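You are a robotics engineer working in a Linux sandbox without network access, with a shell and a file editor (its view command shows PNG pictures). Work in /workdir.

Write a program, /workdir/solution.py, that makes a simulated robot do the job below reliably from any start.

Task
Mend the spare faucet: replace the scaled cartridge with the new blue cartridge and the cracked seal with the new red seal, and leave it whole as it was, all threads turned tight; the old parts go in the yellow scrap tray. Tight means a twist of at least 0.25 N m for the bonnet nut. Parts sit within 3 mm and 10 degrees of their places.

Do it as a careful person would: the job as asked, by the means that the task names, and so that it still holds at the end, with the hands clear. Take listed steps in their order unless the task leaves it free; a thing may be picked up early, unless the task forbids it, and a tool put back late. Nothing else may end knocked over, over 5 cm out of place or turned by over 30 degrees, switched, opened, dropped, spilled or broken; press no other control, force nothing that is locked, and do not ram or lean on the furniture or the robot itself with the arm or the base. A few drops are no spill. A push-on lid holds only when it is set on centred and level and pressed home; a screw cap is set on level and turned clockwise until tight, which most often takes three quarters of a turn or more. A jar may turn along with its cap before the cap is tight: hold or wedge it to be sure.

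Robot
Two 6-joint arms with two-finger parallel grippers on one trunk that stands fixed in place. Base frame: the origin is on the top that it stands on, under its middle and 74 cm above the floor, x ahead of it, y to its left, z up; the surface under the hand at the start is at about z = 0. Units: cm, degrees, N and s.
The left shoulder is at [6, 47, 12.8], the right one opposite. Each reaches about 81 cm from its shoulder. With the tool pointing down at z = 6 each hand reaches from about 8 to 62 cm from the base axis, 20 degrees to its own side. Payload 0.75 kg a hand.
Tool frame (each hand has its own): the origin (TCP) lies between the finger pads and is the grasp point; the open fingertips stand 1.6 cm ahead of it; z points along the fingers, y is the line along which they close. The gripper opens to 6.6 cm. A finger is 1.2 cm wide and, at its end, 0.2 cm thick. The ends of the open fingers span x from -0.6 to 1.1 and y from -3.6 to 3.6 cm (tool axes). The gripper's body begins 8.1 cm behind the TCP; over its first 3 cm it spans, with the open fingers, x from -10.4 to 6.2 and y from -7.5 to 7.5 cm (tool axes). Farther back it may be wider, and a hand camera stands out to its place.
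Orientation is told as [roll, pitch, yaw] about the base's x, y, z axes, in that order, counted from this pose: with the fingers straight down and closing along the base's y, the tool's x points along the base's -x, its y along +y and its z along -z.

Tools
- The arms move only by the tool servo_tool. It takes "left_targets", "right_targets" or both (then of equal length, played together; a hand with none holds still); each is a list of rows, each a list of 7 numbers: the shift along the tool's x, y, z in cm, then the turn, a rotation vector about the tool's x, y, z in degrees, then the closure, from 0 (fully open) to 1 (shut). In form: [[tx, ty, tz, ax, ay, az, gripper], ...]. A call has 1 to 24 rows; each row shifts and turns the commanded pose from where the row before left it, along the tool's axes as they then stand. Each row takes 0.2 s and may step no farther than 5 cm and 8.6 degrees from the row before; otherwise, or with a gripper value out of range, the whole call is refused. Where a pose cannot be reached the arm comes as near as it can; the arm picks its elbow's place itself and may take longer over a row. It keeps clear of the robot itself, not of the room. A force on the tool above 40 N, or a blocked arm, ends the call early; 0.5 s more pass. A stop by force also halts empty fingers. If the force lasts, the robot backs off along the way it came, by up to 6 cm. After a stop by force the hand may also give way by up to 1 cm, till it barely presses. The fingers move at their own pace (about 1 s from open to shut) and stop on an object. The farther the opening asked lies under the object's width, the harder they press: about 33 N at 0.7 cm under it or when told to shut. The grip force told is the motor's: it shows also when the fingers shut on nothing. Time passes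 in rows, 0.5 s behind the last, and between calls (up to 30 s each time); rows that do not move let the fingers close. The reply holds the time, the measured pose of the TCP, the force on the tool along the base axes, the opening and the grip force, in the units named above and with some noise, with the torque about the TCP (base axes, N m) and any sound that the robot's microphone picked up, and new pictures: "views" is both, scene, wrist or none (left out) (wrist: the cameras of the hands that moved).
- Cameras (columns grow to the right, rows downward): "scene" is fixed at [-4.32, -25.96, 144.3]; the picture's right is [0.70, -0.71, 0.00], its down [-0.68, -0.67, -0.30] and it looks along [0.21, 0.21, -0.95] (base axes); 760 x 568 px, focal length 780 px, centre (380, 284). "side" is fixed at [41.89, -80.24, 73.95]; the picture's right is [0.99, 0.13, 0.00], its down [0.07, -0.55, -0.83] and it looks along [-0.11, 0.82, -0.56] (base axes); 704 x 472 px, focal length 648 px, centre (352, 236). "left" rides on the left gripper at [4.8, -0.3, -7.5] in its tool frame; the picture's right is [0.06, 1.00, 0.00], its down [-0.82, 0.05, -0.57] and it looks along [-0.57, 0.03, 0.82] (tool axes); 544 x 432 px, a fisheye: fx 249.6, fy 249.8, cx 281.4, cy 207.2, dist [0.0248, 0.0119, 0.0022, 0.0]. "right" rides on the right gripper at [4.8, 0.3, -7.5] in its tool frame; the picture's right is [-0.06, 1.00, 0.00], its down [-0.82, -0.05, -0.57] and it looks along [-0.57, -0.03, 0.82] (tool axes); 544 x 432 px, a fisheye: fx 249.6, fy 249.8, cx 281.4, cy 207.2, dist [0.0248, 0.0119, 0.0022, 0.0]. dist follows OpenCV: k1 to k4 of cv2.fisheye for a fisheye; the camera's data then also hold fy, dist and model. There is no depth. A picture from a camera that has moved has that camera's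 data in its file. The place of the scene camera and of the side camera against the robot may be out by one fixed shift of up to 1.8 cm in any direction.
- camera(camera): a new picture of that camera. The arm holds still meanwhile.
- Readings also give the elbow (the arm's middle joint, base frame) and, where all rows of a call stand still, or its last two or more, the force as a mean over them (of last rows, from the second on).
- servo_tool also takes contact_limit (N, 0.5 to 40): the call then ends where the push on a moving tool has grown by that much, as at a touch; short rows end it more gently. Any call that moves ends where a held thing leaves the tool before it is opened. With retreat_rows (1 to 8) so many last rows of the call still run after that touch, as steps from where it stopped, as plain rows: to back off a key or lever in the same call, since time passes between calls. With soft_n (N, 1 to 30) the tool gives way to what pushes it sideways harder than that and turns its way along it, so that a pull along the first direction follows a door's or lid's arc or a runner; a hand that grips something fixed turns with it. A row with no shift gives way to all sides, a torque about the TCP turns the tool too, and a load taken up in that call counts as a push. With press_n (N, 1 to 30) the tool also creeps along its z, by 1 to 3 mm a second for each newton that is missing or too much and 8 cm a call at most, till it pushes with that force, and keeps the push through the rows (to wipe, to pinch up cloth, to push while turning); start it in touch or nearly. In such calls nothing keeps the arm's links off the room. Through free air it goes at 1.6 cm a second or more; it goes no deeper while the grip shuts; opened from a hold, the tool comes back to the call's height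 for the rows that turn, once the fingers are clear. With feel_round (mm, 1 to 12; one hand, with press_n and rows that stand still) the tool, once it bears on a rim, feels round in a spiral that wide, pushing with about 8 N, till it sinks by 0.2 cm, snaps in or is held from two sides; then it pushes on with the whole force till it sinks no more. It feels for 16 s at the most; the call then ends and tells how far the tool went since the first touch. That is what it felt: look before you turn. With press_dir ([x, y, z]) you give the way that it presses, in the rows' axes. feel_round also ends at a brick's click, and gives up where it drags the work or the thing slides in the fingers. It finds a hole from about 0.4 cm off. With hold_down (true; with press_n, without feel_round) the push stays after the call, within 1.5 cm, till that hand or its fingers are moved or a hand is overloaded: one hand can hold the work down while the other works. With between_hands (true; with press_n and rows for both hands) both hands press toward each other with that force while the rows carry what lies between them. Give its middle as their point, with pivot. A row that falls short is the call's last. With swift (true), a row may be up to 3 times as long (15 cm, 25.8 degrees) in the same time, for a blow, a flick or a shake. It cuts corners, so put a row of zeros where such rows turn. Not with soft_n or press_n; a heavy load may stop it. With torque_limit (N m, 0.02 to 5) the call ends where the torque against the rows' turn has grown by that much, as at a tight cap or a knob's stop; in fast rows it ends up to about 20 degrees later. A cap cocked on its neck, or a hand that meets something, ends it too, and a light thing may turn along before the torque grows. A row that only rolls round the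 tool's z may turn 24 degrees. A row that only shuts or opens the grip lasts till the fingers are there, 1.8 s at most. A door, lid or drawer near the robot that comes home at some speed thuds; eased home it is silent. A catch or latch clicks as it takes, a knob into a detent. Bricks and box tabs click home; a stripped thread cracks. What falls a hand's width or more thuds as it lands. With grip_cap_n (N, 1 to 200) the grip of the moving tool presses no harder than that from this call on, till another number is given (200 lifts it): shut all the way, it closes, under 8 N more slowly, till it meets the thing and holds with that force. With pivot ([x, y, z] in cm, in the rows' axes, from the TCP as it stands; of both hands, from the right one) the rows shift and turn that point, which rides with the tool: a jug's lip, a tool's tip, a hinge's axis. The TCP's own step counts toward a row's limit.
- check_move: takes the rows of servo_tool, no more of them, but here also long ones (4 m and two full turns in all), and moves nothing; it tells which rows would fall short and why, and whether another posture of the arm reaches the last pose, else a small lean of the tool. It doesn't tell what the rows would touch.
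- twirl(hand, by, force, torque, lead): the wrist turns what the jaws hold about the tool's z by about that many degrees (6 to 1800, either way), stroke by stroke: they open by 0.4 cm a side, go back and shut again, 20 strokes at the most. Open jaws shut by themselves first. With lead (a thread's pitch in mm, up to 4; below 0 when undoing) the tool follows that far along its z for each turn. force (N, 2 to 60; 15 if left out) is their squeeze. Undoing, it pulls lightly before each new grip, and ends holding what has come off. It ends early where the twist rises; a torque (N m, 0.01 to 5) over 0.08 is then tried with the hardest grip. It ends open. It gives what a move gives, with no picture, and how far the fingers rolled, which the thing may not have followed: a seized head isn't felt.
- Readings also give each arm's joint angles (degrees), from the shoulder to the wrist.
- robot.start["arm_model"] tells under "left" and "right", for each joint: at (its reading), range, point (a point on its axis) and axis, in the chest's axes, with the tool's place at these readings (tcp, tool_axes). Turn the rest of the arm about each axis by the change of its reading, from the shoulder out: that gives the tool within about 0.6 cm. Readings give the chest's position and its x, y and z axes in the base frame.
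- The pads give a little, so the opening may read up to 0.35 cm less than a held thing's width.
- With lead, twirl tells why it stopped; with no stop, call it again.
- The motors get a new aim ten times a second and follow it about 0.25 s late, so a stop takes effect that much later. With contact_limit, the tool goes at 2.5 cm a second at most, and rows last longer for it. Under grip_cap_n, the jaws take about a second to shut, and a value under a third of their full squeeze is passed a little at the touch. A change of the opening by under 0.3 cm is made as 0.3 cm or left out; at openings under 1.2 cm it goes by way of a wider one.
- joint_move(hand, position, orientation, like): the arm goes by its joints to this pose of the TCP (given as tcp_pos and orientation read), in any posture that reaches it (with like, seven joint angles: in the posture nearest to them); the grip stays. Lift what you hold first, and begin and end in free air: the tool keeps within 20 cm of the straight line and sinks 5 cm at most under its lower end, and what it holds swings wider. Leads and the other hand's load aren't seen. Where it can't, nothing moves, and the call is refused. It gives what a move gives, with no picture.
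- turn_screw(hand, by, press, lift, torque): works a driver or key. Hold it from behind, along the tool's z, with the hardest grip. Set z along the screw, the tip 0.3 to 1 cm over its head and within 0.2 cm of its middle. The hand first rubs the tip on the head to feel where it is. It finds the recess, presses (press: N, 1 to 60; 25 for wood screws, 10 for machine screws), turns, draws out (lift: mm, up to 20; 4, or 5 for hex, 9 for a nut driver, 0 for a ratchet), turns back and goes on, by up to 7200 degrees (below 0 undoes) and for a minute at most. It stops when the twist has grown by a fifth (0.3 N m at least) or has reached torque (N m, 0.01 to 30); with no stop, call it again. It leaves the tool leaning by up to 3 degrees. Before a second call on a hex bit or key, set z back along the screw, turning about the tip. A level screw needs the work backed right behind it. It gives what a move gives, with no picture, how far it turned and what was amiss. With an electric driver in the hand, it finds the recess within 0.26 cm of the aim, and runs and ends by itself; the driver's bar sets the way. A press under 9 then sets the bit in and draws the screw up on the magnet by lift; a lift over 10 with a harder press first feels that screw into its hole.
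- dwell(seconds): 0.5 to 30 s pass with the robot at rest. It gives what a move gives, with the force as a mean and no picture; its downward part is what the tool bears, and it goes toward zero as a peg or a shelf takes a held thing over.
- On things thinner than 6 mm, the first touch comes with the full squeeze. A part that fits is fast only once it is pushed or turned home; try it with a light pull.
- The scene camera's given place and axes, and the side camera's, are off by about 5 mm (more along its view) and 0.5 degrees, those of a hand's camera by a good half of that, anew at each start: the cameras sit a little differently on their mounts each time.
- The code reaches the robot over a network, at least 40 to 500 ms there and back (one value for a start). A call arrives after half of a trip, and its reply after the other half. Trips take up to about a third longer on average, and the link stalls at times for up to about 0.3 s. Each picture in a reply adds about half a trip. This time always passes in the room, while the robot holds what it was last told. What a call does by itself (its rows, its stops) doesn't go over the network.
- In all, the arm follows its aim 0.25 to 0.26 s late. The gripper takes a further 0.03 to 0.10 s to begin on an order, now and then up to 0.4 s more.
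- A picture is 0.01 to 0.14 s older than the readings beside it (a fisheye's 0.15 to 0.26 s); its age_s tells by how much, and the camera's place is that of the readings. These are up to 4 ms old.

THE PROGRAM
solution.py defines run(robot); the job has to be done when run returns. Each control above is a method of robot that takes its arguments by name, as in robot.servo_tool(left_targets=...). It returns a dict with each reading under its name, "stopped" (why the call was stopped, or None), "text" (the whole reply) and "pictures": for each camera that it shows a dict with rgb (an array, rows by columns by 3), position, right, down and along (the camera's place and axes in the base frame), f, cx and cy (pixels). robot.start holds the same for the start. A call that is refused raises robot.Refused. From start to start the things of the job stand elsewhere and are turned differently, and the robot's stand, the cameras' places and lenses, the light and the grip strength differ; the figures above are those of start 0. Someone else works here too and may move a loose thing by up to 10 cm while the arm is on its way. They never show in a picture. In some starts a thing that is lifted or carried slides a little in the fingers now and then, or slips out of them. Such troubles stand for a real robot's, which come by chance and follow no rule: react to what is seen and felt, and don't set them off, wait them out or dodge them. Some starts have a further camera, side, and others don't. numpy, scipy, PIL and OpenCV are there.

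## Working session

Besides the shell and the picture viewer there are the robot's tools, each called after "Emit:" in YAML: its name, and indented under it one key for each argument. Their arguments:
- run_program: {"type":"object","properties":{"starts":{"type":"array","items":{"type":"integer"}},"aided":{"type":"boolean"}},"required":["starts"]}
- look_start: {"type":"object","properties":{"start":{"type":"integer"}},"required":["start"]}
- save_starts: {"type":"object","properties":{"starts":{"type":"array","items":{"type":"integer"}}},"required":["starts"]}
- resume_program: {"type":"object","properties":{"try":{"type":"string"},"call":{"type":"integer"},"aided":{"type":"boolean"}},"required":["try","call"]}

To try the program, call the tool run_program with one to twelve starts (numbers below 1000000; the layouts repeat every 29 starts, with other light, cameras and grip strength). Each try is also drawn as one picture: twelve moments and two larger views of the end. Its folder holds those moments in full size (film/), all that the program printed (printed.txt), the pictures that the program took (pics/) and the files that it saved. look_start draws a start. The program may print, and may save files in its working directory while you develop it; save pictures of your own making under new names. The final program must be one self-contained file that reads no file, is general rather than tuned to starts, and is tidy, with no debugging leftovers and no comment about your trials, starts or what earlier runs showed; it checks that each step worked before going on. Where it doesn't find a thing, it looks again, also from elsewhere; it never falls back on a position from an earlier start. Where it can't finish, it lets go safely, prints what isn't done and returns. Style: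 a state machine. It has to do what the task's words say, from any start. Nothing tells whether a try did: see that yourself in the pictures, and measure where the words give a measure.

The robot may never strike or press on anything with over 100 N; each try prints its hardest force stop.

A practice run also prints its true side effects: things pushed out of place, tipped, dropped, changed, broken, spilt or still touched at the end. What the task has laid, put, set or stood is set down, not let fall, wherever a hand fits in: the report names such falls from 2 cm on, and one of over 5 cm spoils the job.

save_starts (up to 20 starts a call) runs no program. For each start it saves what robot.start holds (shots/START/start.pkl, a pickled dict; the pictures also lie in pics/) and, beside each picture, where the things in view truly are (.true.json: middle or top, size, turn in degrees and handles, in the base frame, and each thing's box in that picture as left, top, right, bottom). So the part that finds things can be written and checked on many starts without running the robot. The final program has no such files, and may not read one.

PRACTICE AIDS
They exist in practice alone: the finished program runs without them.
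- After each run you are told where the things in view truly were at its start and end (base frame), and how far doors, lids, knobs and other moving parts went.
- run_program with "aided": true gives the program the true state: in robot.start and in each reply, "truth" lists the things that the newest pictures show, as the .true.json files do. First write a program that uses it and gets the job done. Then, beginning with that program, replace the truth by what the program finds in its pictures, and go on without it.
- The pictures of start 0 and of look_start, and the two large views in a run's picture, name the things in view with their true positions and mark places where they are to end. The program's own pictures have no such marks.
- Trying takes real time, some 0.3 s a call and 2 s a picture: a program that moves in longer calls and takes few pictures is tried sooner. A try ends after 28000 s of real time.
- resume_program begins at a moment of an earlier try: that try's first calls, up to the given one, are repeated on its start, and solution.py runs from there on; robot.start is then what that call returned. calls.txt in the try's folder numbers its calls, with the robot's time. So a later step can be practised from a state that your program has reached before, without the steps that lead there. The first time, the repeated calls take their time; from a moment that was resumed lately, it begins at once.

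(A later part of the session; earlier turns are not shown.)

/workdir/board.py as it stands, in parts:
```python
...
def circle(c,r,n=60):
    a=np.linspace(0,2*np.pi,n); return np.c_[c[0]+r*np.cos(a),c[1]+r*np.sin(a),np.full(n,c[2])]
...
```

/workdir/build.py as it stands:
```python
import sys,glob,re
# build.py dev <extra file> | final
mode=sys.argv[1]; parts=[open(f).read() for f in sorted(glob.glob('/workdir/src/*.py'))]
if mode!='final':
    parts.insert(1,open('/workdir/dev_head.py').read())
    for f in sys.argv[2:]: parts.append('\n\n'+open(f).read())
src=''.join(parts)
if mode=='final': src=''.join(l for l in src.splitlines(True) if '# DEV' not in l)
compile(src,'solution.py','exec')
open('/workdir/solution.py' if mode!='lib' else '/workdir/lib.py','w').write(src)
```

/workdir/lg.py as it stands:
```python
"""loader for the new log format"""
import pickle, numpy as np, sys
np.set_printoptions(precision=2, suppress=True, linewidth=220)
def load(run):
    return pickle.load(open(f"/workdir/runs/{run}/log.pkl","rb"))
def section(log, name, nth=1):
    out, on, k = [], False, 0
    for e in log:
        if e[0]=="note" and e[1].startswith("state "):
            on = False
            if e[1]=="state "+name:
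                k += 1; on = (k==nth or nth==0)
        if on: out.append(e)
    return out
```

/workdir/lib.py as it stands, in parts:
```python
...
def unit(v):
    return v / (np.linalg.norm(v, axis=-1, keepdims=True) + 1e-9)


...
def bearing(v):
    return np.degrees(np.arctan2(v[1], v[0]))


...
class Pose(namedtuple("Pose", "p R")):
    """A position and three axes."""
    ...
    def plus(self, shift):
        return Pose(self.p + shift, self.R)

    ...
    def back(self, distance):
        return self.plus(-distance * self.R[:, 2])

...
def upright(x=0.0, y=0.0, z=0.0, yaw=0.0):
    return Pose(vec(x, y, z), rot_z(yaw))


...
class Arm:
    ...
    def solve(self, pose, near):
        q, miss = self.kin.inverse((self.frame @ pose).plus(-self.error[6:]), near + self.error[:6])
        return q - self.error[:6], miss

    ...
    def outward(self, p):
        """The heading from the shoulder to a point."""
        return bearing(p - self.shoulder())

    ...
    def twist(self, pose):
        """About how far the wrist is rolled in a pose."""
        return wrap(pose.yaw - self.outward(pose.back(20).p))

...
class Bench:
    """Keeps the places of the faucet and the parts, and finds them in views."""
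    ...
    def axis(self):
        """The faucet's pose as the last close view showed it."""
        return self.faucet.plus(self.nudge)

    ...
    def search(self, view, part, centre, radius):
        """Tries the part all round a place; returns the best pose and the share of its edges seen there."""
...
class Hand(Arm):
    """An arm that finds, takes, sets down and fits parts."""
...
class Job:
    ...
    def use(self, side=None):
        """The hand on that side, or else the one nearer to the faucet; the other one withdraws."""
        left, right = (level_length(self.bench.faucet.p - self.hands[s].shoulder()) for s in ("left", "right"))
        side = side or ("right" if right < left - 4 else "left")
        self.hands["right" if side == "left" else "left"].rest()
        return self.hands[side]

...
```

Emit:
run_program:
  starts: [0,2,3,4]
  aided: true

```text
start 0: the program ran to its end; ended at 154 s after 422 calls; force stops 0; side effects: none; picture: runs/009_start0/film.png
truly, at the start (base frame, cm): new blue cartridge middle [25.0, -24.6, 3.8], turned 138.0 degrees; new red seal middle [30.5, -14.0, 1.9], turned 90.0 degrees; faucet dome middle [34.5, 10.0, 12.0], turned -90.0 degrees; spare faucet lever middle [31.3, 10.0, 15.8], turned -90.0 degrees; yellow scrap tray inside top [42.5, 30.5, 1.3], turned 90.0 degrees; blue t-shirt middle [33.3, -50.6, 3.2], its own corners (two of the hem, then the upper outer ends) [[25.4, -51.0, 0.1], [32.6, -50.2, 0.1], [38.2, -60.4, 0.1], [27.8, -42.9, 0.1]], the middle of its top edge [41.7, -52.9, 0.5], 21% lying open; spare faucet body middle [33.0, 10.0, 6.1], turned -90.0 degrees; faucet parts board middle [36.5, 10.0, 1.2], turned -90.0 degrees; yellow scrap tray middle [42.5,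 30.5, 2.2], turned -90.0 degrees; faucet leaflet middle [62.7, 10.2, 13.3], turned -86.0 degrees; dental floss pack middle [40.5, 52.0, 1.2], turned -98.0 degrees
truly, at the end (base frame, cm): new blue cartridge middle [25.0, -24.6, 3.8], turned 138.0 degrees; new red seal middle [30.5, -14.0, 1.9], turned 90.0 degrees; faucet dome middle [34.5, 10.0, 12.0], turned -90.0 degrees; spare faucet lever middle [31.3, 10.0, 15.8], turned -90.0 degrees; yellow scrap tray inside top [42.5, 30.5, 1.3], turned 90.0 degrees; blue t-shirt middle [33.3, -50.6, 3.2], its own corners (two of the hem, then the upper outer ends) [[25.4, -51.0, 0.1], [32.6, -50.2, 0.1], [38.2, -60.4, 0.1], [27.8, -42.9, 0.1]], the middle of its top edge [41.7, -52.9, 0.5], 21% lying open; dental floss pack middle [40.5, 52.0, 1.2], turned -98.0 degrees; yellow scrap tray middle [42.5, 30.5, 2.2], turned -90.0 degrees

start 2: the program ran to its end; ended at 43 s after 422 calls; force stops 0; side effects: none; picture: runs/009_start2/film.png
truly, at the start (base frame, cm): new blue cartridge middle [36.7, -20.5, 4.7], turned -109.0 degrees; new red seal middle [30.5, -29.0, 1.9], turned 90.0 degrees; faucet dome middle [34.5, -5.0, 12.0], turned -90.0 degrees; spare faucet lever middle [31.4, -5.0, 15.8], turned -90.0 degrees; yellow scrap tray inside top [42.5, 15.5, 1.3], turned 90.0 degrees; spare faucet body middle [33.0, -5.0, 6.1], turned -90.0 degrees; faucet parts board middle [36.5, -5.0, 1.2], turned -90.0 degrees; yellow scrap tray middle [42.5, 15.5, 2.2], turned -90.0 degrees; faucet leaflet middle [61.8, -5.2, 13.3], turned -91.0 degrees; dental floss pack middle [40.5, 37.0, 1.2], turned -98.0 degrees
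truly, at the end (base frame, cm): new blue cartridge middle [36.7, -20.5, 4.7], turned -109.0 degrees; new red seal middle [30.5, -29.0, 1.9], turned 90.0 degrees; faucet dome middle [34.5, -5.0, 12.0], turned -90.0 degrees; spare faucet lever middle [31.4, -5.0, 15.8], turned -90.0 degrees; scaled cartridge middle [34.7, -5.0, 12.2], turned -90.0 degrees; yellow scrap tray inside top [42.5, 15.5, 1.3], turned 90.0 degrees; blue t-shirt middle [33.3, -65.6, 3.2], its own corners (two of the hem, then the upper outer ends) [[25.4, -66.0, 0.1], [32.6, -65.2, 0.1], [38.3, -75.4, 0.1], [27.8, -57.9, 0.1]], the middle of its top edge [41.7, -67.8, 0.5], 21% lying open; dental floss pack middle [40.5, 37.0, 1.2], turned -98.0 degrees

start 3: the program ran to its end; ended at 151 s after 422 calls; force stops 0; side effects: none; picture: runs/009_start3/film.png
truly, at the start (base frame, cm): new blue cartridge middle [39.5, -7.1, 4.7], turned -151.0 degrees; new red seal middle [30.5, -19.0, 1.9], turned 90.0 degrees; faucet dome middle [34.5, 5.0, 12.0], turned -90.0 degrees; spare faucet lever middle [31.3, 5.0, 15.8], turned -90.0 degrees; yellow scrap tray inside top [42.5, 25.5, 1.3], turned 90.0 degrees; spare faucet body middle [33.0, 5.0, 6.1], turned -90.0 degrees; yellow scrap tray middle [42.5, 25.5, 2.2], turned -90.0 degrees; faucet parts board middle [36.5, 5.0, 1.2], turned -90.0 degrees; dental floss pack middle [40.5, 47.0, 1.2], turned -98.0 degrees; faucet leaflet middle [63.5, 3.2, 13.3], turned -88.0 degrees
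truly, at the end (base frame, cm): new blue cartridge middle [39.5, -7.1, 4.7], turned -151.0 degrees; new red seal middle [30.5, -19.0, 1.9], turned 90.0 degrees; faucet dome middle [34.5, 5.0, 12.0], turned -90.0 degrees; spare faucet lever middle [31.3, 5.0, 15.8], turned -90.0 degrees; scaled cartridge middle [34.7, 5.0, 12.2], turned -90.0 degrees; yellow scrap tray inside top [42.5, 25.5, 1.3], turned 90.0 degrees; blue t-shirt middle [33.3, -55.6, 3.2], its own corners (two of the hem, then the upper outer ends) [[25.4, -56.0, 0.1], [32.6, -55.2, 0.1], [38.3, -65.4, 0.1], [27.8, -47.9, 0.1]], the middle of its top edge [41.7, -57.8, 0.5], 21% lying open; dental floss pack middle [40.5, 47.0, 1.2], turned -98.0 degrees; yellow scrap tray middle [42.5, 25.5, 2.2], turned -90.0 degrees

start 4: the program ran to its end; ended at 82 s after 422 calls; force stops 0; side effects: none; picture: runs/009_start4/film.png
truly, at the start (base frame, cm): new blue cartridge middle [17.6, -18.0, 1.4], turned 84.0 degrees; new red seal middle [30.5, -19.0, 1.9], turned 90.0 degrees; faucet dome middle [34.5, 5.0, 12.0], turned -90.0 degrees; spare faucet lever middle [31.3, 5.0, 15.8], turned -90.0 degrees; yellow scrap tray inside top [42.5, 25.5, 1.3], turned 90.0 degrees; spare faucet body middle [33.0, 5.0, 6.1], turned -90.0 degrees; faucet parts board middle [36.5, 5.0, 1.2], turned -90.0 degrees; yellow scrap tray middle [42.5, 25.5, 2.2], turned -90.0 degrees; faucet leaflet middle [61.3, 5.6, 13.3], turned -90.0 degrees
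truly, at the end (base frame, cm): new blue cartridge middle [17.6, -18.0, 1.4], turned 84.0 degrees; new red seal middle [30.5, -19.0, 1.9], turned 90.0 degrees; faucet dome middle [34.5, 5.0, 12.0], turned -90.0 degrees; spare faucet lever middle [31.3, 5.0, 15.8], turned -90.0 degrees; scaled cartridge middle [34.7, 5.0, 12.2], turned -90.0 degrees; yellow scrap tray inside top [42.5, 25.5, 1.3], turned 90.0 degrees; blue t-shirt middle [33.3, -55.6, 3.2], its own corners (two of the hem, then the upper outer ends) [[25.4, -56.0, 0.1], [32.6, -55.2, 0.1], [38.3, -65.4, 0.1], [27.8, -47.9, 0.1]], the middle of its top edge [41.7, -57.8, 0.5], 21% lying open; dental floss pack middle [40.5, 47.0, 1.2], turned -98.0 degrees; yellow scrap tray middle [42.5, 25.5, 2.2], turned -90.0 degrees
```

```bash
cd /workdir; python3 build.py lib; python3 - <<'EOF'
import pickle,re,collections,numpy as np
np.set_printoptions(precision=1,suppress=True,linewidth=200)
from lib import *
C=collections.Counter()
for s in (0,2,3,4):
    st,out=pickle.load(open(f"runs/009_start{s}/probe.pkl","rb"))
    for side,a,e,text in out:
        m=re.search(r"row ([\d, ]+) \(row (\d): ([^;]*)",text)
        C[(m.group(1),m.group(3)[:50]) if m else text[:50]]+=1
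for k,v in C.most_common(20): print(v,k)
st,out=pickle.load(open(f"runs/009_start0/probe.pkl","rb"))
n=0
for side,a,e,text in out:
    a=Pose(*a)
    if a.tilt>179.9 and n<40:
        n+=1; print(side,a.p,"%.0f"%bearing(a.p),"%.0f"%a.yaw,text[30:150])
EOF
```

```text
1198 ('4', "the arm would meet the robot's body")
361 ('3, 4', "the arm would meet the robot's body")
101 ('2, 3, 4', "the arm would meet the robot's body")
11 ('2, 3, 4', 'joint 6 at its end (1 is at the shoulder)')
7 every row is in reach
2 ('4', 'joint 4, 6 at its end (1 is at the shoulder)')
right [ 16.38 -36.49  16.47] -66 -261 ow 4 (row 4: the arm would meet the robot's body; short by 23.8 cm and 0.0 degrees; no clear posture reaches the last po
right [ 13.   -37.83   4.54] -71 81 ow 3, 4 (row 3: the arm would meet the robot's body; short by 6.0 cm and 10.0 degrees; no clear posture reaches the last
right [ 26.58 -29.89  18.89] -48 14 ow 4 (row 4: the arm would meet the robot's body; short by 16.4 cm and 0.0 degrees; no clear posture reaches the last po
left [21.98 33.42 23.4 ] 57 -27 w 4 (row 4: the arm would meet the robot's body; short by 19.3 cm and 0.0 degrees; no clear posture reaches the last pos
left [34.84 19.65 18.21] 29 -148 w 4 (row 4: the arm would meet the robot's body; short by 13.8 cm and 0.0 degrees; no clear posture reaches the last pos
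right [ -5.63 -39.6    8.25] -98 -241 ow 2, 3, 4 (row 2: the arm would meet the robot's body; short by 2.7 cm and 9.0 degrees; no clear posture reaches the la
right [ 37.23 -14.62  24.27] -21 -226 ow 4 (row 4: the arm would meet the robot's body; short by 13.1 cm and 0.0 degrees; no clear posture reaches the last po
right [ 16.42 -36.47  13.27] -66 72 ow 4 (row 4: the arm would meet the robot's body; short by 23.5 cm and 0.0 degrees; no clear posture reaches the last po
left [37.95 12.63 11.2 ] 18 -46 w 4 (row 4: the arm would meet the robot's body; short by 13.0 cm and 0.0 degrees; no clear posture reaches the last pos
right [  3.04 -39.88   9.53] -86 -123 ow 3, 4 (row 3: the arm would meet the robot's body; short by 7.9 cm and 48.0 degrees; no clear posture reaches the last
left [32.78 22.93 16.18] 35 34 w 4 (row 4: the arm would meet the robot's body; short by 14.1 cm and 0.0 degrees; no clear posture reaches the last pos
left [32.97 22.66  9.84] 34 -154 w 4 (row 4: the arm would meet the robot's body; short by 14.2 cm and 0.0 degrees; no clear posture reaches the last pos
left [39.4   6.9   4.54] 10 63 w 4 (row 4: the arm would meet the robot's body; short by 13.0 cm and 0.0 degrees; no clear posture reaches the last pos
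right [ 36.13 -17.16   4.4 ] -25 -149 ow 4 (row 4: the arm would meet the robot's body; short by 13.1 cm and 0.0 degrees; no clear posture reaches the last po
left [ 6.91 39.4  23.95] 80 -45 w 3, 4 (row 3: the arm would meet the robot's body; short by 1.2 cm and 3.0 degrees; no clear posture reaches the last p
right [  7.48 -39.29  14.94] -79 -149 ow 3, 4 (row 3: the arm would meet the robot's body; short by 0.9 cm and 6.0 degrees; no clear posture reaches the last 
left [-0.26 40.    2.86] 90 -200 w 3, 4 (row 3: the arm would meet the robot's body; short by 17.1 cm and 60.0 degrees; no clear posture reaches the last
left [14.47 37.29 23.55] 69 -36 w 4 (row 4: the arm would meet the robot's body; short by 25.7 cm and 0.0 degrees; no clear posture reaches the last pos
right [ -0.97 -39.99  16.21] -91 83 ow 3, 4 (row 3: the arm would meet the robot's body; short by 9.8 cm and 26.0 degrees; no clear posture reaches the last
right [ 23.34 -32.48  11.18] -54 -41 ow 4 (row 4: the arm would meet the robot's body; short by 18.3 cm and 0.0 degrees; no clear posture reaches the last po
right [ 35.17 -19.06  11.6 ] -28 -236 ow 4 (row 4: the arm would meet the robot's body; short by 13.2 cm and 0.0 degrees; no clear posture reaches the last po
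right [  2.12 -39.94   2.03] -87 -128 ow 3, 4 (row 3: the arm would meet the robot's body; short by 15.0 cm and 59.0 degrees; no clear posture reaches the las
right [ 34.42 -20.37  11.32] -31 -29 ow 4 (row 4: the arm would meet the robot's body; short by 13.6 cm and 0.0 degrees; no clear posture reaches the last po
right [ 34.69 -19.92  24.48] -30 -220 ow 4 (row 4: the arm would meet the robot's body; short by 13.6 cm and 0.0 degrees; no clear posture reaches the last po
left [19.17 35.11  5.47] 61 -183 w 4 (row 4: the arm would meet the robot's body; short by 21.2 cm and 0.0 degrees; no clear posture reaches the last pos
right [ 24.48 -31.64  19.15] -52 -24 ow 4 (row 4: the arm would meet the robot's body; short by 17.5 cm and 0.0 degrees; no clear posture reaches the last po
left [26.24 30.19 12.12] 49 -17 w 4 (row 4: the arm would meet the robot's body; short by 16.7 cm and 0.0 degrees; no clear posture reaches the last pos
right [ 17.97 -35.73  24.07] -63 -213 ow 4 (row 4: the arm would meet the robot's body; short by 22.1 cm and 0.0 degrees; no clear posture reaches the last po
right [ 23.18 -32.6    7.74] -55 -241 ow 4 (row 4: the arm would meet the robot's body; short by 18.4 cm and 0.0 degrees; no clear posture reaches the last po
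right [ 30.81 -25.51   6.13] -40 -50 ow 4 (row 4: the arm would meet the robot's body; short by 14.6 cm and 0.0 degrees; no clear posture reaches the last po
right [  4.45 -39.75  10.34] -84 21 ow 3, 4 (row 3: the arm would meet the robot's body; short by 5.9 cm and 3.0 degrees; no clear posture reaches the last 
right [ 35.63 -18.18  21.07] -27 -226 ow 4 (row 4: the arm would meet the robot's body; short by 13.3 cm and 0.0 degrees; no clear posture reaches the last po
right [39.98 -1.1  10.29] -2 67 ow 4 (row 4: the arm would meet the robot's body; short by 13.3 cm and 0.0 degrees; no clear posture reaches the last po
right [ 10.51 -38.6   13.21] -75 -36 ow 4 (row 4: the arm would meet the robot's body; short by 31.6 cm and 0.0 degrees; no clear posture reaches the last po
left [16.06 36.63 10.4 ] 66 -160 w 4 (row 4: the arm would meet the robot's body; short by 24.3 cm and 0.0 degrees; no clear posture reaches the last pos
right [ 18.62 -35.4   14.63] -62 -261 ow 4 (row 4: the arm would meet the robot's body; short by 21.8 cm and 0.0 degrees; no clear posture reaches the last po
left [ 4.82 39.71  5.65] 83 -247 w 3, 4 (row 3: the arm would meet the robot's body; short by 9.0 cm and 47.0 degrees; no clear posture reaches the last 
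left [-0.73 39.99 17.95] 91 -126 w 3, 4 (row 3: the arm would meet the robot's body; short by 9.2 cm and 39.0 degrees; no clear posture reaches the last 
right [ -0.95 -39.99  22.8 ] -91 -162 ow 3, 4 (row 3: the arm would meet the robot's body; short by 9.2 cm and 64.0 degrees; no clear posture reaches the last
right [ 34.07 -20.96   2.86] -32 -206 ow 4 (row 4: the arm would meet the robot's body; short by 13.6 cm and 0.0 degrees; no clear posture reaches the last po
```

```bash
cd /workdir && python3 - <<'EOF'
import pickle,re,collections,numpy as np
np.set_printoptions(precision=1,suppress=True,linewidth=200)
from lib import *
import matplotlib; matplotlib.use("Agg"); import matplotlib.pyplot as plt
class R: pass
rows=[]
for s in (0,2,3,4):
    st,out=pickle.load(open(f"runs/009_start{s}/probe.pkl","rb"))
    r=R(); r.start=st
    H={k:Hand(r,k,upright(),Bench()) for k in ("left","right")}
    for side,a,e,text in out:
        m=re.search(r"short: row 4 \(row 4: the arm would meet the robot's body; short by ([\d.]+) cm and 0.0",text)
        if not m: continue
        a,e=Pose(*a),Pose(*e); h=H[side]
        b=e.plus(unit(a.p-e.p)*float(m.group(1)))
        q=h.kin.home.copy(); q[0]=h.kin.axes[0,2]*np.radians(h.outward(b.back(20).p)); q[5]=h.sign*np.radians(h.twist(b))
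        q,miss=h.solve(b,q)
        w=b.back(20).p
        rows.append([s,h.sign,-h.sign*h.outward(w),*np.degrees(q),b.p[0],h.sign*b.p[1],b.p[2],w[0],h.sign*w[1],w[2],miss])
X=np.array(rows); np.save("/tmp/guard.npy",X)
print(len(X)); print(np.percentile(X[:,2],[0,1,5,25,50,75,95,100]))
f,ax=plt.subplots(2,2,figsize=(13,9))
ax[0,0].scatter(X[:,4],X[:,2],c=X[:,0],s=6); ax[0,0].set_xlabel("q1")
ax[0,1].scatter(X[:,12],X[:,13],c=X[:,2],s=6); ax[0,1].set_title("wrist xy"); ax[0,1].axis("equal")
ax[1,0].scatter(X[:,9],X[:,10],c=X[:,2],s=6); ax[1,0].set_title("tcp xy"); ax[1,0].axis("equal")
ax[1,1].scatter(X[:,5],X[:,2],c=X[:,1],s=6); ax[1,1].set_xlabel("q3")
plt.savefig("pics/g.png",dpi=70)
EOF
```

```text
Traceback (most recent call last):
  File "<stdin>", line 4, in <module>
ModuleNotFoundError: No module named 'matplotlib'
```

View /workdir/pics/g.png

```text
The path /workdir/pics/g.png does not exist. Please provide a valid path.
```

```bash
cd /workdir && cat > plot.py <<'EOF'
import numpy as np, cv2
def scatter(x,y,c=None,title="",size=(560,420)):
    x,y=np.asarray(x,float),np.asarray(y,float); W,H=size
    im=np.full((H,W,3),255,np.uint8)
    x0,x1,y0,y1=x.min(),x.max()+1e-6,y.min(),y.max()+1e-6
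    c=np.zeros(len(x)) if c is None else np.asarray(c,float)
    col=cv2.applyColorMap(np.uint8(255*(c-c.min())/(np.ptp(c)+1e-9))[:,None],cv2.COLORMAP_JET)[:,0]
    for a,b,k in zip(x,y,col): cv2.circle(im,(int(45+(a-x0)/(x1-x0)*(W-60)),int(H-25-(b-y0)/(y1-y0)*(H-50))),2,tuple(int(v) for v in k),-1)
    for t in np.linspace(0,1,6):
        cv2.putText(im,"%.1f"%(x0+t*(x1-x0)),(int(30+t*(W-70)),H-6),0,0.38,(0,0,0)); cv2.putText(im,"%.1f"%(y0+t*(y1-y0)),(0,int(H-22-t*(H-50))),0,0.38,(0,0,0))
    cv2.putText(im,title+" c %.1f..%.1f"%(c.min(),c.max()),(50,14),0,0.45,(0,0,0)); return im
def save(ims,cols=2,name="pics/g.png"):
    while len(ims)%cols: ims.append(np.full_like(ims[0],255))
    cv2.imwrite("/workdir/"+name,np.vstack([np.hstack(ims[k:k+cols]) for k in range(0,len(ims),cols)]))
EOF
python3 - <<'EOF'
import pickle,re,collections,numpy as np
np.set_printoptions(precision=1,suppress=True,linewidth=200)
from lib import *
from plot import *
class R: pass
rows=[]
for s in (0,2,3,4):
    st,out=pickle.load(open(f"runs/009_start{s}/probe.pkl","rb"))
    r=R(); r.start=st
    H={k:Hand(r,k,upright(),Bench()) for k in ("left","right")}
    for side,a,e,text in out:
        m=re.search(r"short: row 4 \(row 4: the arm would meet the robot's body; short by ([\d.]+) cm and 0.0",text)
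        if not m: continue
        a,e=Pose(*a),Pose(*e); h=H[side]
        b=e.plus(unit(a.p-e.p)*float(m.group(1)))
        q=h.kin.home.copy(); q[0]=h.kin.axes[0,2]*np.radians(h.outward(b.back(20).p)); q[5]=h.sign*np.radians(h.twist(b))
        q,miss=h.solve(b,q)
        w=b.back(20).p
        rows.append([s,h.sign,-h.sign*h.outward(w),*np.degrees(q),b.p[0],h.sign*b.p[1],b.p[2],w[0],h.sign*w[1],w[2],miss])
X=np.array(rows); np.save("/tmp/guard.npy",X)
print(len(X)); print(np.percentile(X[:,2],[0,1,5,25,50,75,95,100]))
save([scatter(X[:,4],X[:,2],X[:,0],"inward angle vs q1"),scatter(X[:,12],X[:,13],X[:,2],"wrist xy"),scatter(X[:,9],X[:,10],X[:,2],"tcp xy"),scatter(X[:,5],X[:,2],X[:,1],"inward vs q3")])
EOF
```

```text
1192
[70.   74.46 75.47 76.07 76.29 76.45 76.65 76.99]
```

View /workdir/pics/g.png

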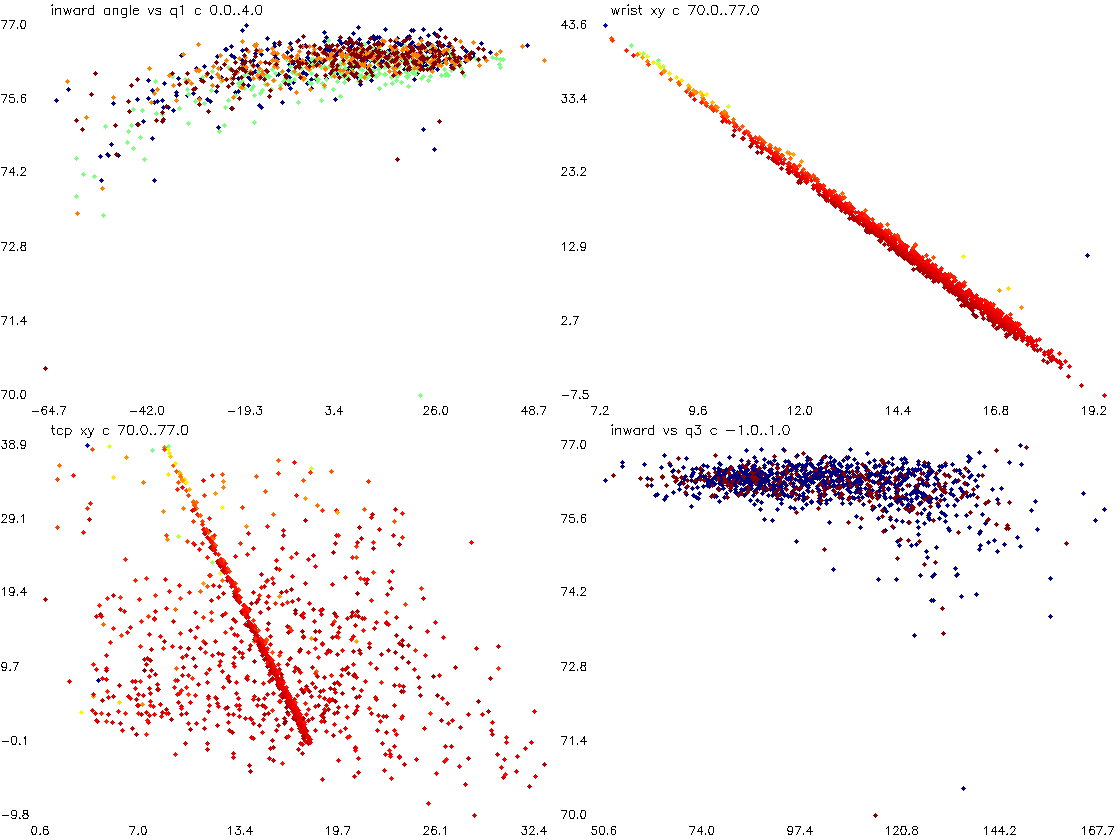

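```bash
cd /workdir; for s in 3 23 17; do echo "--- $s"; awk '/###### fit_seal 1/,/###### fit_seal 2/' runs/008_start$s/dbg.txt | grep -v "  settle" | cut -c1-260 | tail -22;  awk '/###### fit_seal 2/,/###### nut_on/' runs/008_start$s/dbg.txt | cut -c1-200 | head -12; done
```

```text
--- 3
###### fit_seal 1 t 301.2 #165
== find new seal t 301.2 #165 r [-1.14 -1.67 18.22] h60 l28 w 3.38 F [8.4, 14.5, 2.6] -0.01
  check [ -5.49 -24.82  11.26] every row is in reach
  chose 0 of 45 room 7.5 twist 0
  marks right [118  37  30] change [-0.01  0.1  -0.02] [-0.02 -0.    0.17] surprise 0.4
  SEARCH new seal 3 False 0.52 [ -3.56 -23.75   0.78] 1 0.50 [ -3.53 -23.73   0.65] 0 T [ -4.  -24.    1.7] -180/0
  check [ -3.74 -23.93   2.33] every row is in reach
  chose 3 of 24 room 9.9 twist 1
  loose new seal 0.44 [ -3.36 -23.54   0.9 ] 1/0 moved [0.2  0.2  0.12] T [ -4.  -24.    1.7] -180/0
  loose new seal 0.41 [ -2.99 -23.3    1.01] 1/0 moved [0.36 0.24 0.1 ] T [ -4.  -24.    1.7] -180/0
   TEXT #171 ['stopped in row 3 (right hand): the force on the tool passed its limit at 40 N (the readings are from after the stop); the commanded pose is now the measured one']
TROUBLE fit_seal the right hand was held up on its way
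###### fit_seal 2 t 311.2 #171
###### fit_seal 2 t 311.2 #171
  check [ -2.75 -23.24   2.56] every row is in reach
  chose 13 of 24 room 0.4 twist 155
  loose new seal 0.80 [ -4.35 -24.23   1.47] 1/0 moved [-1.35 -0.93  0.47] T [ -4.  -24.    1.7] -180/0
  loose new seal 0.81 [ -4.22 -24.16   1.63] 1/0 moved [0.13 0.07 0.15] T [ -4.  -24.    1.7] -180/0
  settle [ 0.05 -0.08 -0.15] [-0.1   0.14 -0.4 ]
== seized new seal t 323.8 #177 r [ -4.06 -23.98   3.36] h-163 l29 w 2.99 F [4.0, 3.9, 0.4] 0.02
  held new seal 0.68 [ -4.33 -23.95   4.65] tilt 0.4 slid [-0.01 -0.    0.02] T [ -4.  -23.8   4.7] -179/0
  marks right [96 52  0] change [ 0.03 -0.06  0.01] [-0.05  0.04 -0.  ] surprise 0.0
  held new seal 0.66 [-2.21 -3.59 17.05] tilt 0.6 slid [ 0.01 -0.    0.01] T [-2.2 -3.6 17. ] 44/1
  faucet 0.51 [ 0.02 -0.07] -0.1 shift [ 0.    0.07 -0.01] T [0. 0.] 0
  marks right [92 47  0] change [ 0.02 -0.02  0.01] [ 0.11  0.02 -0.11] surprise 0.1
--- 23
  centre 13.85 [ 0.1  -0.01 13.64]
  marks right [82 61  0] change [-0.    0.   -0.02] [-0.    0.02 -0.03] surprise 0.0
  held new seal 0.58 [-0.04 -0.01 13.88] tilt 0.9 slid [-0.  0. -0.] T [ 0.   0.  13.8] -156/1
  faucet 0.43 [0.02 0.02] 0.1 shift [-0.01  0.04 -0.02] T [0. 0.] 0
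  centre 13.85 [-0.05 -0.05 13.89]
  sink [-0.16 -0.11 -0.48]
  sink [-0.21 -0.23 -0.55]
== sunk new seal t 307.7 #180 r [ 0.19  0.25 15.15] h53 l20 w 2.88 F [-3.3, -2.9, 5.6] 0.01
  marks right [70 57  0] change [ 0.01 -0.    0.  ] [-0.08  0.02  0.03] surprise 0.0
  held new seal 0.40 [ 0.02  0.05 12.33] tilt 11.8 slid [0.54 0.03 0.54] T [ 0.2  0.2 12.5] -154/21
  faucet 0.36 [ 0.02 -0.01] 0.1 shift [-0.02  0.03 -0.  ] T [0. 0.] 0
  marks right [119  64   0] change [-0.01 -0.01  0.02] [ 0.06  0.01 -0.  ] surprise 0.0
  faucet 0.43 [0.02 0.03] -0.1 shift [ 0.05  0.08 -0.03] T [0. 0.] 0
  gauge new seal 0.40 [ 0.    0.   12.85] tilt 0.0 T [ 0.2  0.1 12.1] -152/28
  marks right [80 61  0] change [ 0.01  0.01 -0.04] [-0.03 -0.02  0.03] surprise 0.0
  faucet 0.36 [0.03 0.01] 0.0 shift [ 0.    0.06 -0.03] T [0. 0.] 0
  sink [-0.11 -0.25 -0.24]
  sink [-0.08 -0.27 -0.22]
== tamped new seal 12 t 324.2 #192 r [ 0.66  0.94 14.48] h53 l22 w 2.35 F [5.1, 6.4, 11.6] -0.07
   TEXT #193 ['stopped in row 3 (right hand): the held thing left the tool; the commanded pose is now the measured one']
TROUBLE fit_seal the right hand was held up on its way
###### fit_seal 2 t 326.1 #193
###### fit_seal 2 t 326.1 #193
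  marks right [135  52   0] change [ 0.03  0.01 -0.02] [ 0.12 -0.07 -0.1 ] surprise 0.1
  faucet 0.49 [0.01 0.03] -0.1 shift [-0.01  0.01  0.04] T [0. 0.] 0
  marks right [86 60  0] change [-0.03 -0.02  0.02] [-0.1   0.02  0.06] surprise 0.1
  faucet 0.42 [0.01 0.02] -0.1 shift [ 0.03  0.06 -0.02] T [0. 0.] 0
  settle [ 0.19 -0.11  0.21] [ 0.26  0.01 -0.06]
  settle [ 0.16 -0.05  0.17] [ 0.4  -0.57 -0.46]
  settle [-0.01  0.05  0.07] [ 0.53 -0.43 -0.  ]
== seized new seal t 335.4 #199 r [ 0.04  0.06 14.32] h52 l19 w 2.91 F [-1.0, -0.4, 1.4] 0.02
  marks right [104  61   0] change [-0.02 -0.01  0.  ] [ 0.06 -0.   -0.01] surprise 0.0
  held new seal 0.20 [ 0.07  0.1  16.76] tilt 1.5 slid [-0.1   0.02 -0.04] T [ 0.1  0.  16.2] -154/19
== pulled off t 337.8 #200 r [ 0.01 -0.01 18.2 ] h52 l18 w 2.91 F [-0.5, 0.1, -6.2] 0.03
--- 17
###### fit_seal 1 t 241.5 #151
== find new seal t 241.5 #151 r [-0.66 -1.24 19.02] h63 l19 w 3.38 F [6.5, 13.3, 2.8] -0.01
  check [ -5.04 -24.86  11.26] every row is in reach
  chose 0 of 45 room 7.5 twist 0
  mount right [ 5.01  0.34 -7.53] 0.89 6.59
  marks right [120  38  28] change [ 0.08  0.07 -0.01] [ 0.01 -0.02  0.01] surprise 0.2
  SEARCH new seal 3 False 0.49 [ -3.59 -23.77   0.79] 1 0.47 [ -3.67 -23.81   0.98] 2 T [ -4.  -24.    1.7] -180/0
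  check [ -3.6  -23.79   2.37] every row is in reach
  chose 3 of 24 room 9.9 twist 5
  marks right [104  22  11] change [-0.04 -0.06  0.  ] [-0.11  0.04 -0.08] surprise 0.2
  loose new seal 0.44 [ -3.4  -23.69   0.81] 1/0 moved [0.19 0.08 0.02] T [ -4.  -24.    1.7] -180/0
  loose new seal 0.28 [ -3.64 -23.77   1.01] 1/0 moved [-0.24 -0.09  0.2 ] T [ -4.  -24.    1.7] -180/0
TROUBLE fit_seal the new seal is not where it was
###### fit_seal 2 t 247.7 #156
###### fit_seal 2 t 247.7 #156
== find new seal t 247.7 #156 r [ -4.23 -24.28   4.88] h46 l19 w 4.3 F [-0.3, 0.1, 4.0] -0.06
  check [ -4.46 -24.93  11.26] every row is in reach
  chose 0 of 45 room 7.4 twist 0
  marks right [122  39  26] change [0.04 0.09 0.01] [ 0.13 -0.06  0.08] surprise 0.2
  SEARCH new seal 3 False 0.58 [ -3.9  -23.95   1.5 ] 2 0.47 [ -3.8  -23.84   1.21] 6 T [ -4.  -24.    1.7] -180/0
  check [ -3.91 -23.96   3.07] every row is in reach
  chose 3 of 24 room 9.9 twist 4
  marks right [110  24  12] change [-0.03 -0.06 -0.02] [-0.14  0.09 -0.05] surprise 0.1
  loose new seal 0.69 [ -3.95 -24.08   1.61] 2/0 moved [-0.05 -0.13  0.12] T [ -4.  -24.    1.7] -180/0
  loose new seal 0.73 [ -4.   -24.13   1.7 ] 2/0 moved [-0.05 -0.04  0.09] T [ -4.  -24.    1.7] -180/0
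  settle [0.06 0.24 0.21] [ 0.34 -0.08  0.3 ]
```

```bash
cd /workdir && for s in 3 23 6 17 26 20 15; do echo "--- $s"; awk '/###### fit_cartridge 1/,/###### tighten_nut/' runs/008_start$s/dbg.txt | python3 -c "
import sys,re
L=sys.stdin.read().split('\n')
for i,l in enumerate(L):
    if l.startswith('== sunk'):
        j=i-1
        while L[j].startswith(('  sink','   TEXT')): j-=1
        held=[x for x in L[:j] if x.startswith('  held')][-1]
        after=[x for x in L[i:] if x.startswith('  held')][0]
        print(l[8:22], '| pre', re.sub(r'slid \[.*?\] ','',held.split(None,3)[3]), '|', ' '.join(x.strip()[5:] for x in L[j+1:i] if 'sink' in x), '| post', re.sub(r'slid \[.*?\] ','',after.split(None,3)[3]))
    elif l.startswith('== pressed') or l.startswith('== tamped'): print('     ',l[:70])
" | sed 's/  */ /g'; done
```

```text
--- 3
new cartridge | pre 0.73 [-0.06 -0.01 11.81] tilt 0.0 T [-0.05 -0.1 11.7 ] -1/1 | [-0. -0.06 -0.47] [-0.06 -0.1 -0.49] [-0.07 -0.05 -0.47] [-0.06 -0.03 -0.34] [-0.07 -0.08 0.01] [-0.09 -0.08 -0.37] [-0.07 -0.08 -0.56] | post 0.73 [0.04 0.11 8.54] tilt 0.3 T [0.05 0.1 8.5 ] 0/1
new seal t 347 | pre 0.58 [ 0.05 0.06 13.84] tilt 0.4 T [ 0. 0.1 13.8] 44/1 | [0.03 0.01 0.04] [-0.09 -0.03 -0.29] [-0.11 -0.16 -0.4 ] | post 0.57 [ 0.15 0.19 12.22] tilt 0.5 T [ 0.1 0.1 12.3] 44/0
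bonnet nut t 3 | pre 0.70 [ 0.09 0.06 12.85] tilt 0.5 T [ 0.1 0. 12.8] 173/0 | [ 0.01 0.1 -0.29] [-0.03 0.13 -0.23] [-0.03 0.03 -0.29] [-0.03 0.03 -0.71] | post 0.70 [ 0.04 0.1 10.94] tilt 0.2 T [ 0. 0. 10.9] 175/0
--- 23
new cartridge | pre 0.65 [-0.01 -0.01 11.73] tilt 0.2 T [ 0.05 -0.1 11.8 ] 0/1 | [-0.01 -0.13 -0.19] [-0.12 -0.08 -0.11] [-0.11 -0.11 -0.13] [-0.09 -0.12 -0.35] [-0.09 -0.1 -0.41] [-0.1 -0.1 -0.47] | post 0.57 [0.04 0.06 8.47] tilt 0.5 T [0.05 0.1 8.5 ] 0/1
new seal t 307 | pre 0.58 [-0.04 -0.01 13.88] tilt 0.9 T [ 0. 0. 13.8] -156/1 | [-0.16 -0.11 -0.48] [-0.21 -0.23 -0.55] | post 0.40 [ 0.02 0.05 12.33] tilt 11.8 T [ 0.2 0.2 12.5] -154/21
 == tamped new seal 12 t 324.2 #192 r [ 0.66 0.94 14.48] h53 l22 w 2.3
new seal t 349 | pre 0.22 [ 0.02 0.14 13.75] tilt 0.7 T [ 0. 0. 13.2] -154/19 | [ 0.01 -0.04 0.07] [-0.02 -0.07 -0.73] | post 0.24 [ 0.13 0.22 12.58] tilt 0.5 T [ 0.1 0.1 12.2] -154/18
bonnet nut t 3 | pre 0.65 [ 0.01 0.05 13.14] tilt 0.6 T [ 0.1 0. 13.1] 176/1 | [ 0.04 0.08 -0.02] [ 0.03 0.1 -0.04] [ 0.03 0.05 -0.41] [ 0.02 0.04 -0.64] | post 0.63 [-0.02 -0.02 10.93] tilt 0.3 T [ 0. 0. 10.9] 176/0
--- 6
new cartridge | pre 0.72 [ 0.12 0.1 11.75] tilt 0.4 T [-0.05 0. 11.8 ] 0/1 | [ 0.08 -0.08 -0.43] [-0.07 -0.08 -0.41] [-0.07 -0.06 -0.18] [-0.03 -0.06 -0.16] [-0.05 -0.04 -0.34] [-0.08 -0.11 -0.51] | post 0.71 [0. 0.05 8.48] tilt 0.1 T [-0.05 0.1 8.5 ] 0/1
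new seal t 267 | pre 0.66 [ 0.03 -0.07 13.87] tilt 0.7 T [ 0. 0.1 13.9] -160/0 | [ 0.07 -0.01 -0.36] [-0.04 -0.12 -0.69] | post 0.56 [ 0.03 -0.05 12.94] tilt 16.9 T [ 0. 0.1 12.3] -159/17
 == pressed {'force': 8} t 270.1 #199 r [ 0.16 0.11 14.26] h67 l33 w 2
bonnet nut t 3 | pre 0.68 [-0.09 -0.01 13.1 ] tilt 0.5 T [ 0. -0.1 13.1] 11/1 | [ 0.06 0.13 -0.3 ] [-0.05 0.08 -0.17] [-0.07 0.21 -0.32] [-0.13 0.29 -0.76] | post 0.64 [ 0.01 -0.17 11.12] tilt 6.4 T [ 0.2 -0.3 10.8] 7/6
--- 17
new cartridge | pre 0.66 [ 0.02 -0.11 11.83] tilt 0.5 T [-0.05 -0.11 11.8 ] 2/1 | [ 0.02 -0.18 -0.18] [-0.08 -0.09 -0.35] [-0.07 -0.09 -0.5 ] [-0.11 -0.12 -0.18] [-0.05 -0.12 -0.13] [-0.1 -0.1 -0.53] | post 0.57 [0.11 0. 8.49] tilt 0.4 T [0.05 0.1 8.5 ] 1/1
new seal t 270 | pre 0.62 [-0. -0.02 13.84] tilt 0.1 T [ 0. 0.1 13.8] -163/0 | [-0. -0.11 0.29] [-0.09 -0.19 -0.43] [-0.08 -0.18 -0.43] | post 0.70 [ 0.13 0.05 12.24] tilt 0.5 T [ 0.1 0.1 12.3] -164/0
bonnet nut t 3 | pre 0.71 [ 0.03 0.04 13.16] tilt 0.6 T [ 0. -0.1 13.1] 174/1 | [ 0.12 0.13 -0.59] | post 0.65 [-0.05 -0.05 12.82] tilt 1.0 T [-0.1 -0.1 12.7] 174/1
 == pressed {'force': 8} t 305.1 #200 l [ 0.06 -0.15 13.55] h-63 l23 w 
 == pressed {'force': 12, 'feel_round': 4} t 313.0 #202 l [ 0.29 -0.3 
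--- 26
new cartridge | pre 0.71 [-0.01 0.03 11.66] tilt 0.1 T [-0.05 0. 11.6 ] -1/1 | [-0.06 -0.08 -0.13] [-0.07 -0.11 -0.16] [ 0.02 -0.08 -0.22] [ 0.03 -0.06 -0.1 ] [-0.06 -0.12 -0.56] | post 0.68 [0.02 0.15 8.52] tilt 0.3 T [0.05 0.1 8.5 ] 0/0
new seal t 381 | pre 0.69 [ 0.1 -0.17 13.87] tilt 0.2 T [ 0. -0.1 13.8] -161/0 | [-0.07 0.01 -0.39] [ 0.02 -0.05 -0.36] [-0.04 -0.09 -0.62] | post 0.69 [ 0.13 0.12 12.47] tilt 0.7 T [ 0.1 0.2 12.4] -161/0
bonnet nut t 4 | pre 0.73 [ 0.14 0.1 13.14] tilt 0.2 T [ 0.1 0. 13.1] 174/0 | [-0.22 0.19 -0.23] [-0.17 0.2 -0.3 ] [-0.26 0.24 -0.33] [-0.32 0.36 -0.72] | post 0.67 [ 0.25 -0.11 11.16] tilt 6.5 T [ 0.3 -0.4 10.8] 175/6
 == pressed {'force': 8} t 431.0 #282 l [ 0.37 -0.36 13.54] h-63 l22 w 
 == pressed {'force': 12, 'feel_round': 4} t 446.8 #284 l [ 0.19 -0.11 
--- 20
new cartridge | pre 0.71 [-0.03 0.05 11.65] tilt 0.3 T [ 0.05 0. 11.7 ] 0/0 | [-0.02 -0.04 -0.2 ] [-0.09 -0.06 -0.4 ] [-0.05 -0.07 -0. ] [-0.02 -0.08 -0.16] [-0.02 -0.15 -0.51] [-0.03 -0.16 -0.51] | post 0.61 [0.01 0.15 8.46] tilt 0.2 T [0.05 0.1 8.5 ] 0/0
new seal t 256 | pre 0.61 [ 0.03 0.03 13.92] tilt 0.6 T [ 0.1 0.2 13.9] -161/0 | [-0.05 -0.1 -0.38] [-0.08 -0.18 -0.55] | post 0.40 [-0.03 -0.06 12.24] tilt 5.3 T [ 0.1 0.2 12.2] -158/24
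 == tamped new seal 12 t 272.1 #175 r [ 0.15 0.74 14.74] h63 l22 w 2.3
bonnet nut t 3 | pre 0.73 [-0. 0.22 13.16] tilt 0.6 T [ 0. 0. 13.1] 177/1 | [ 0.1 0.06 -0.27] [-0.02 0.01 -0.29] [-0.01 -0.05 -0.29] [-0.01 0.01 -0.56] | post 0.72 [ 0. 0.26 10.96] tilt 0.3 T [ 0. 0. 10.9] 177/0
--- 15
new cartridge | pre 0.68 [-0.08 -0.07 11.88] tilt 0.3 T [-0.05 -0.1 11.8 ] 0/1 | [-0.06 -0.13 0.42] [ 0.03 -0.15 0.66] [ 0.03 -0.08 -0.45] [-0.01 -0.12 -0.56] | post 0.63 [-0.03 0.08 8.45] tilt 0.3 T [0.05 0.1 8.5 ] 0/0
new seal t 311 | pre 0.63 [ 0.03 -0.01 13.73] tilt 0.2 T [ 0. 0.1 13.7] 171/0 | [-0.07 -0.12 -0.14] [-0.11 -0.16 -0.78] | post 0.57 [ 0.1 0.11 12.73] tilt 1.0 T [ 0.1 0.2 12.6] 171/2
bonnet nut t 3 | pre 0.73 [-0.02 0.02 13.27] tilt 0.3 T [ 0. 0. 13.2] 164/1 | [ 0.06 -0.03 -0.23] [ 0.03 -0.03 -0.18] [ 0.03 0.01 -0.14] [-0.05 0.08 -0.63] | post 0.72 [-0.04 0.01 10.92] tilt 0.3 T [ 0. 0. 10.9] 161/0
```

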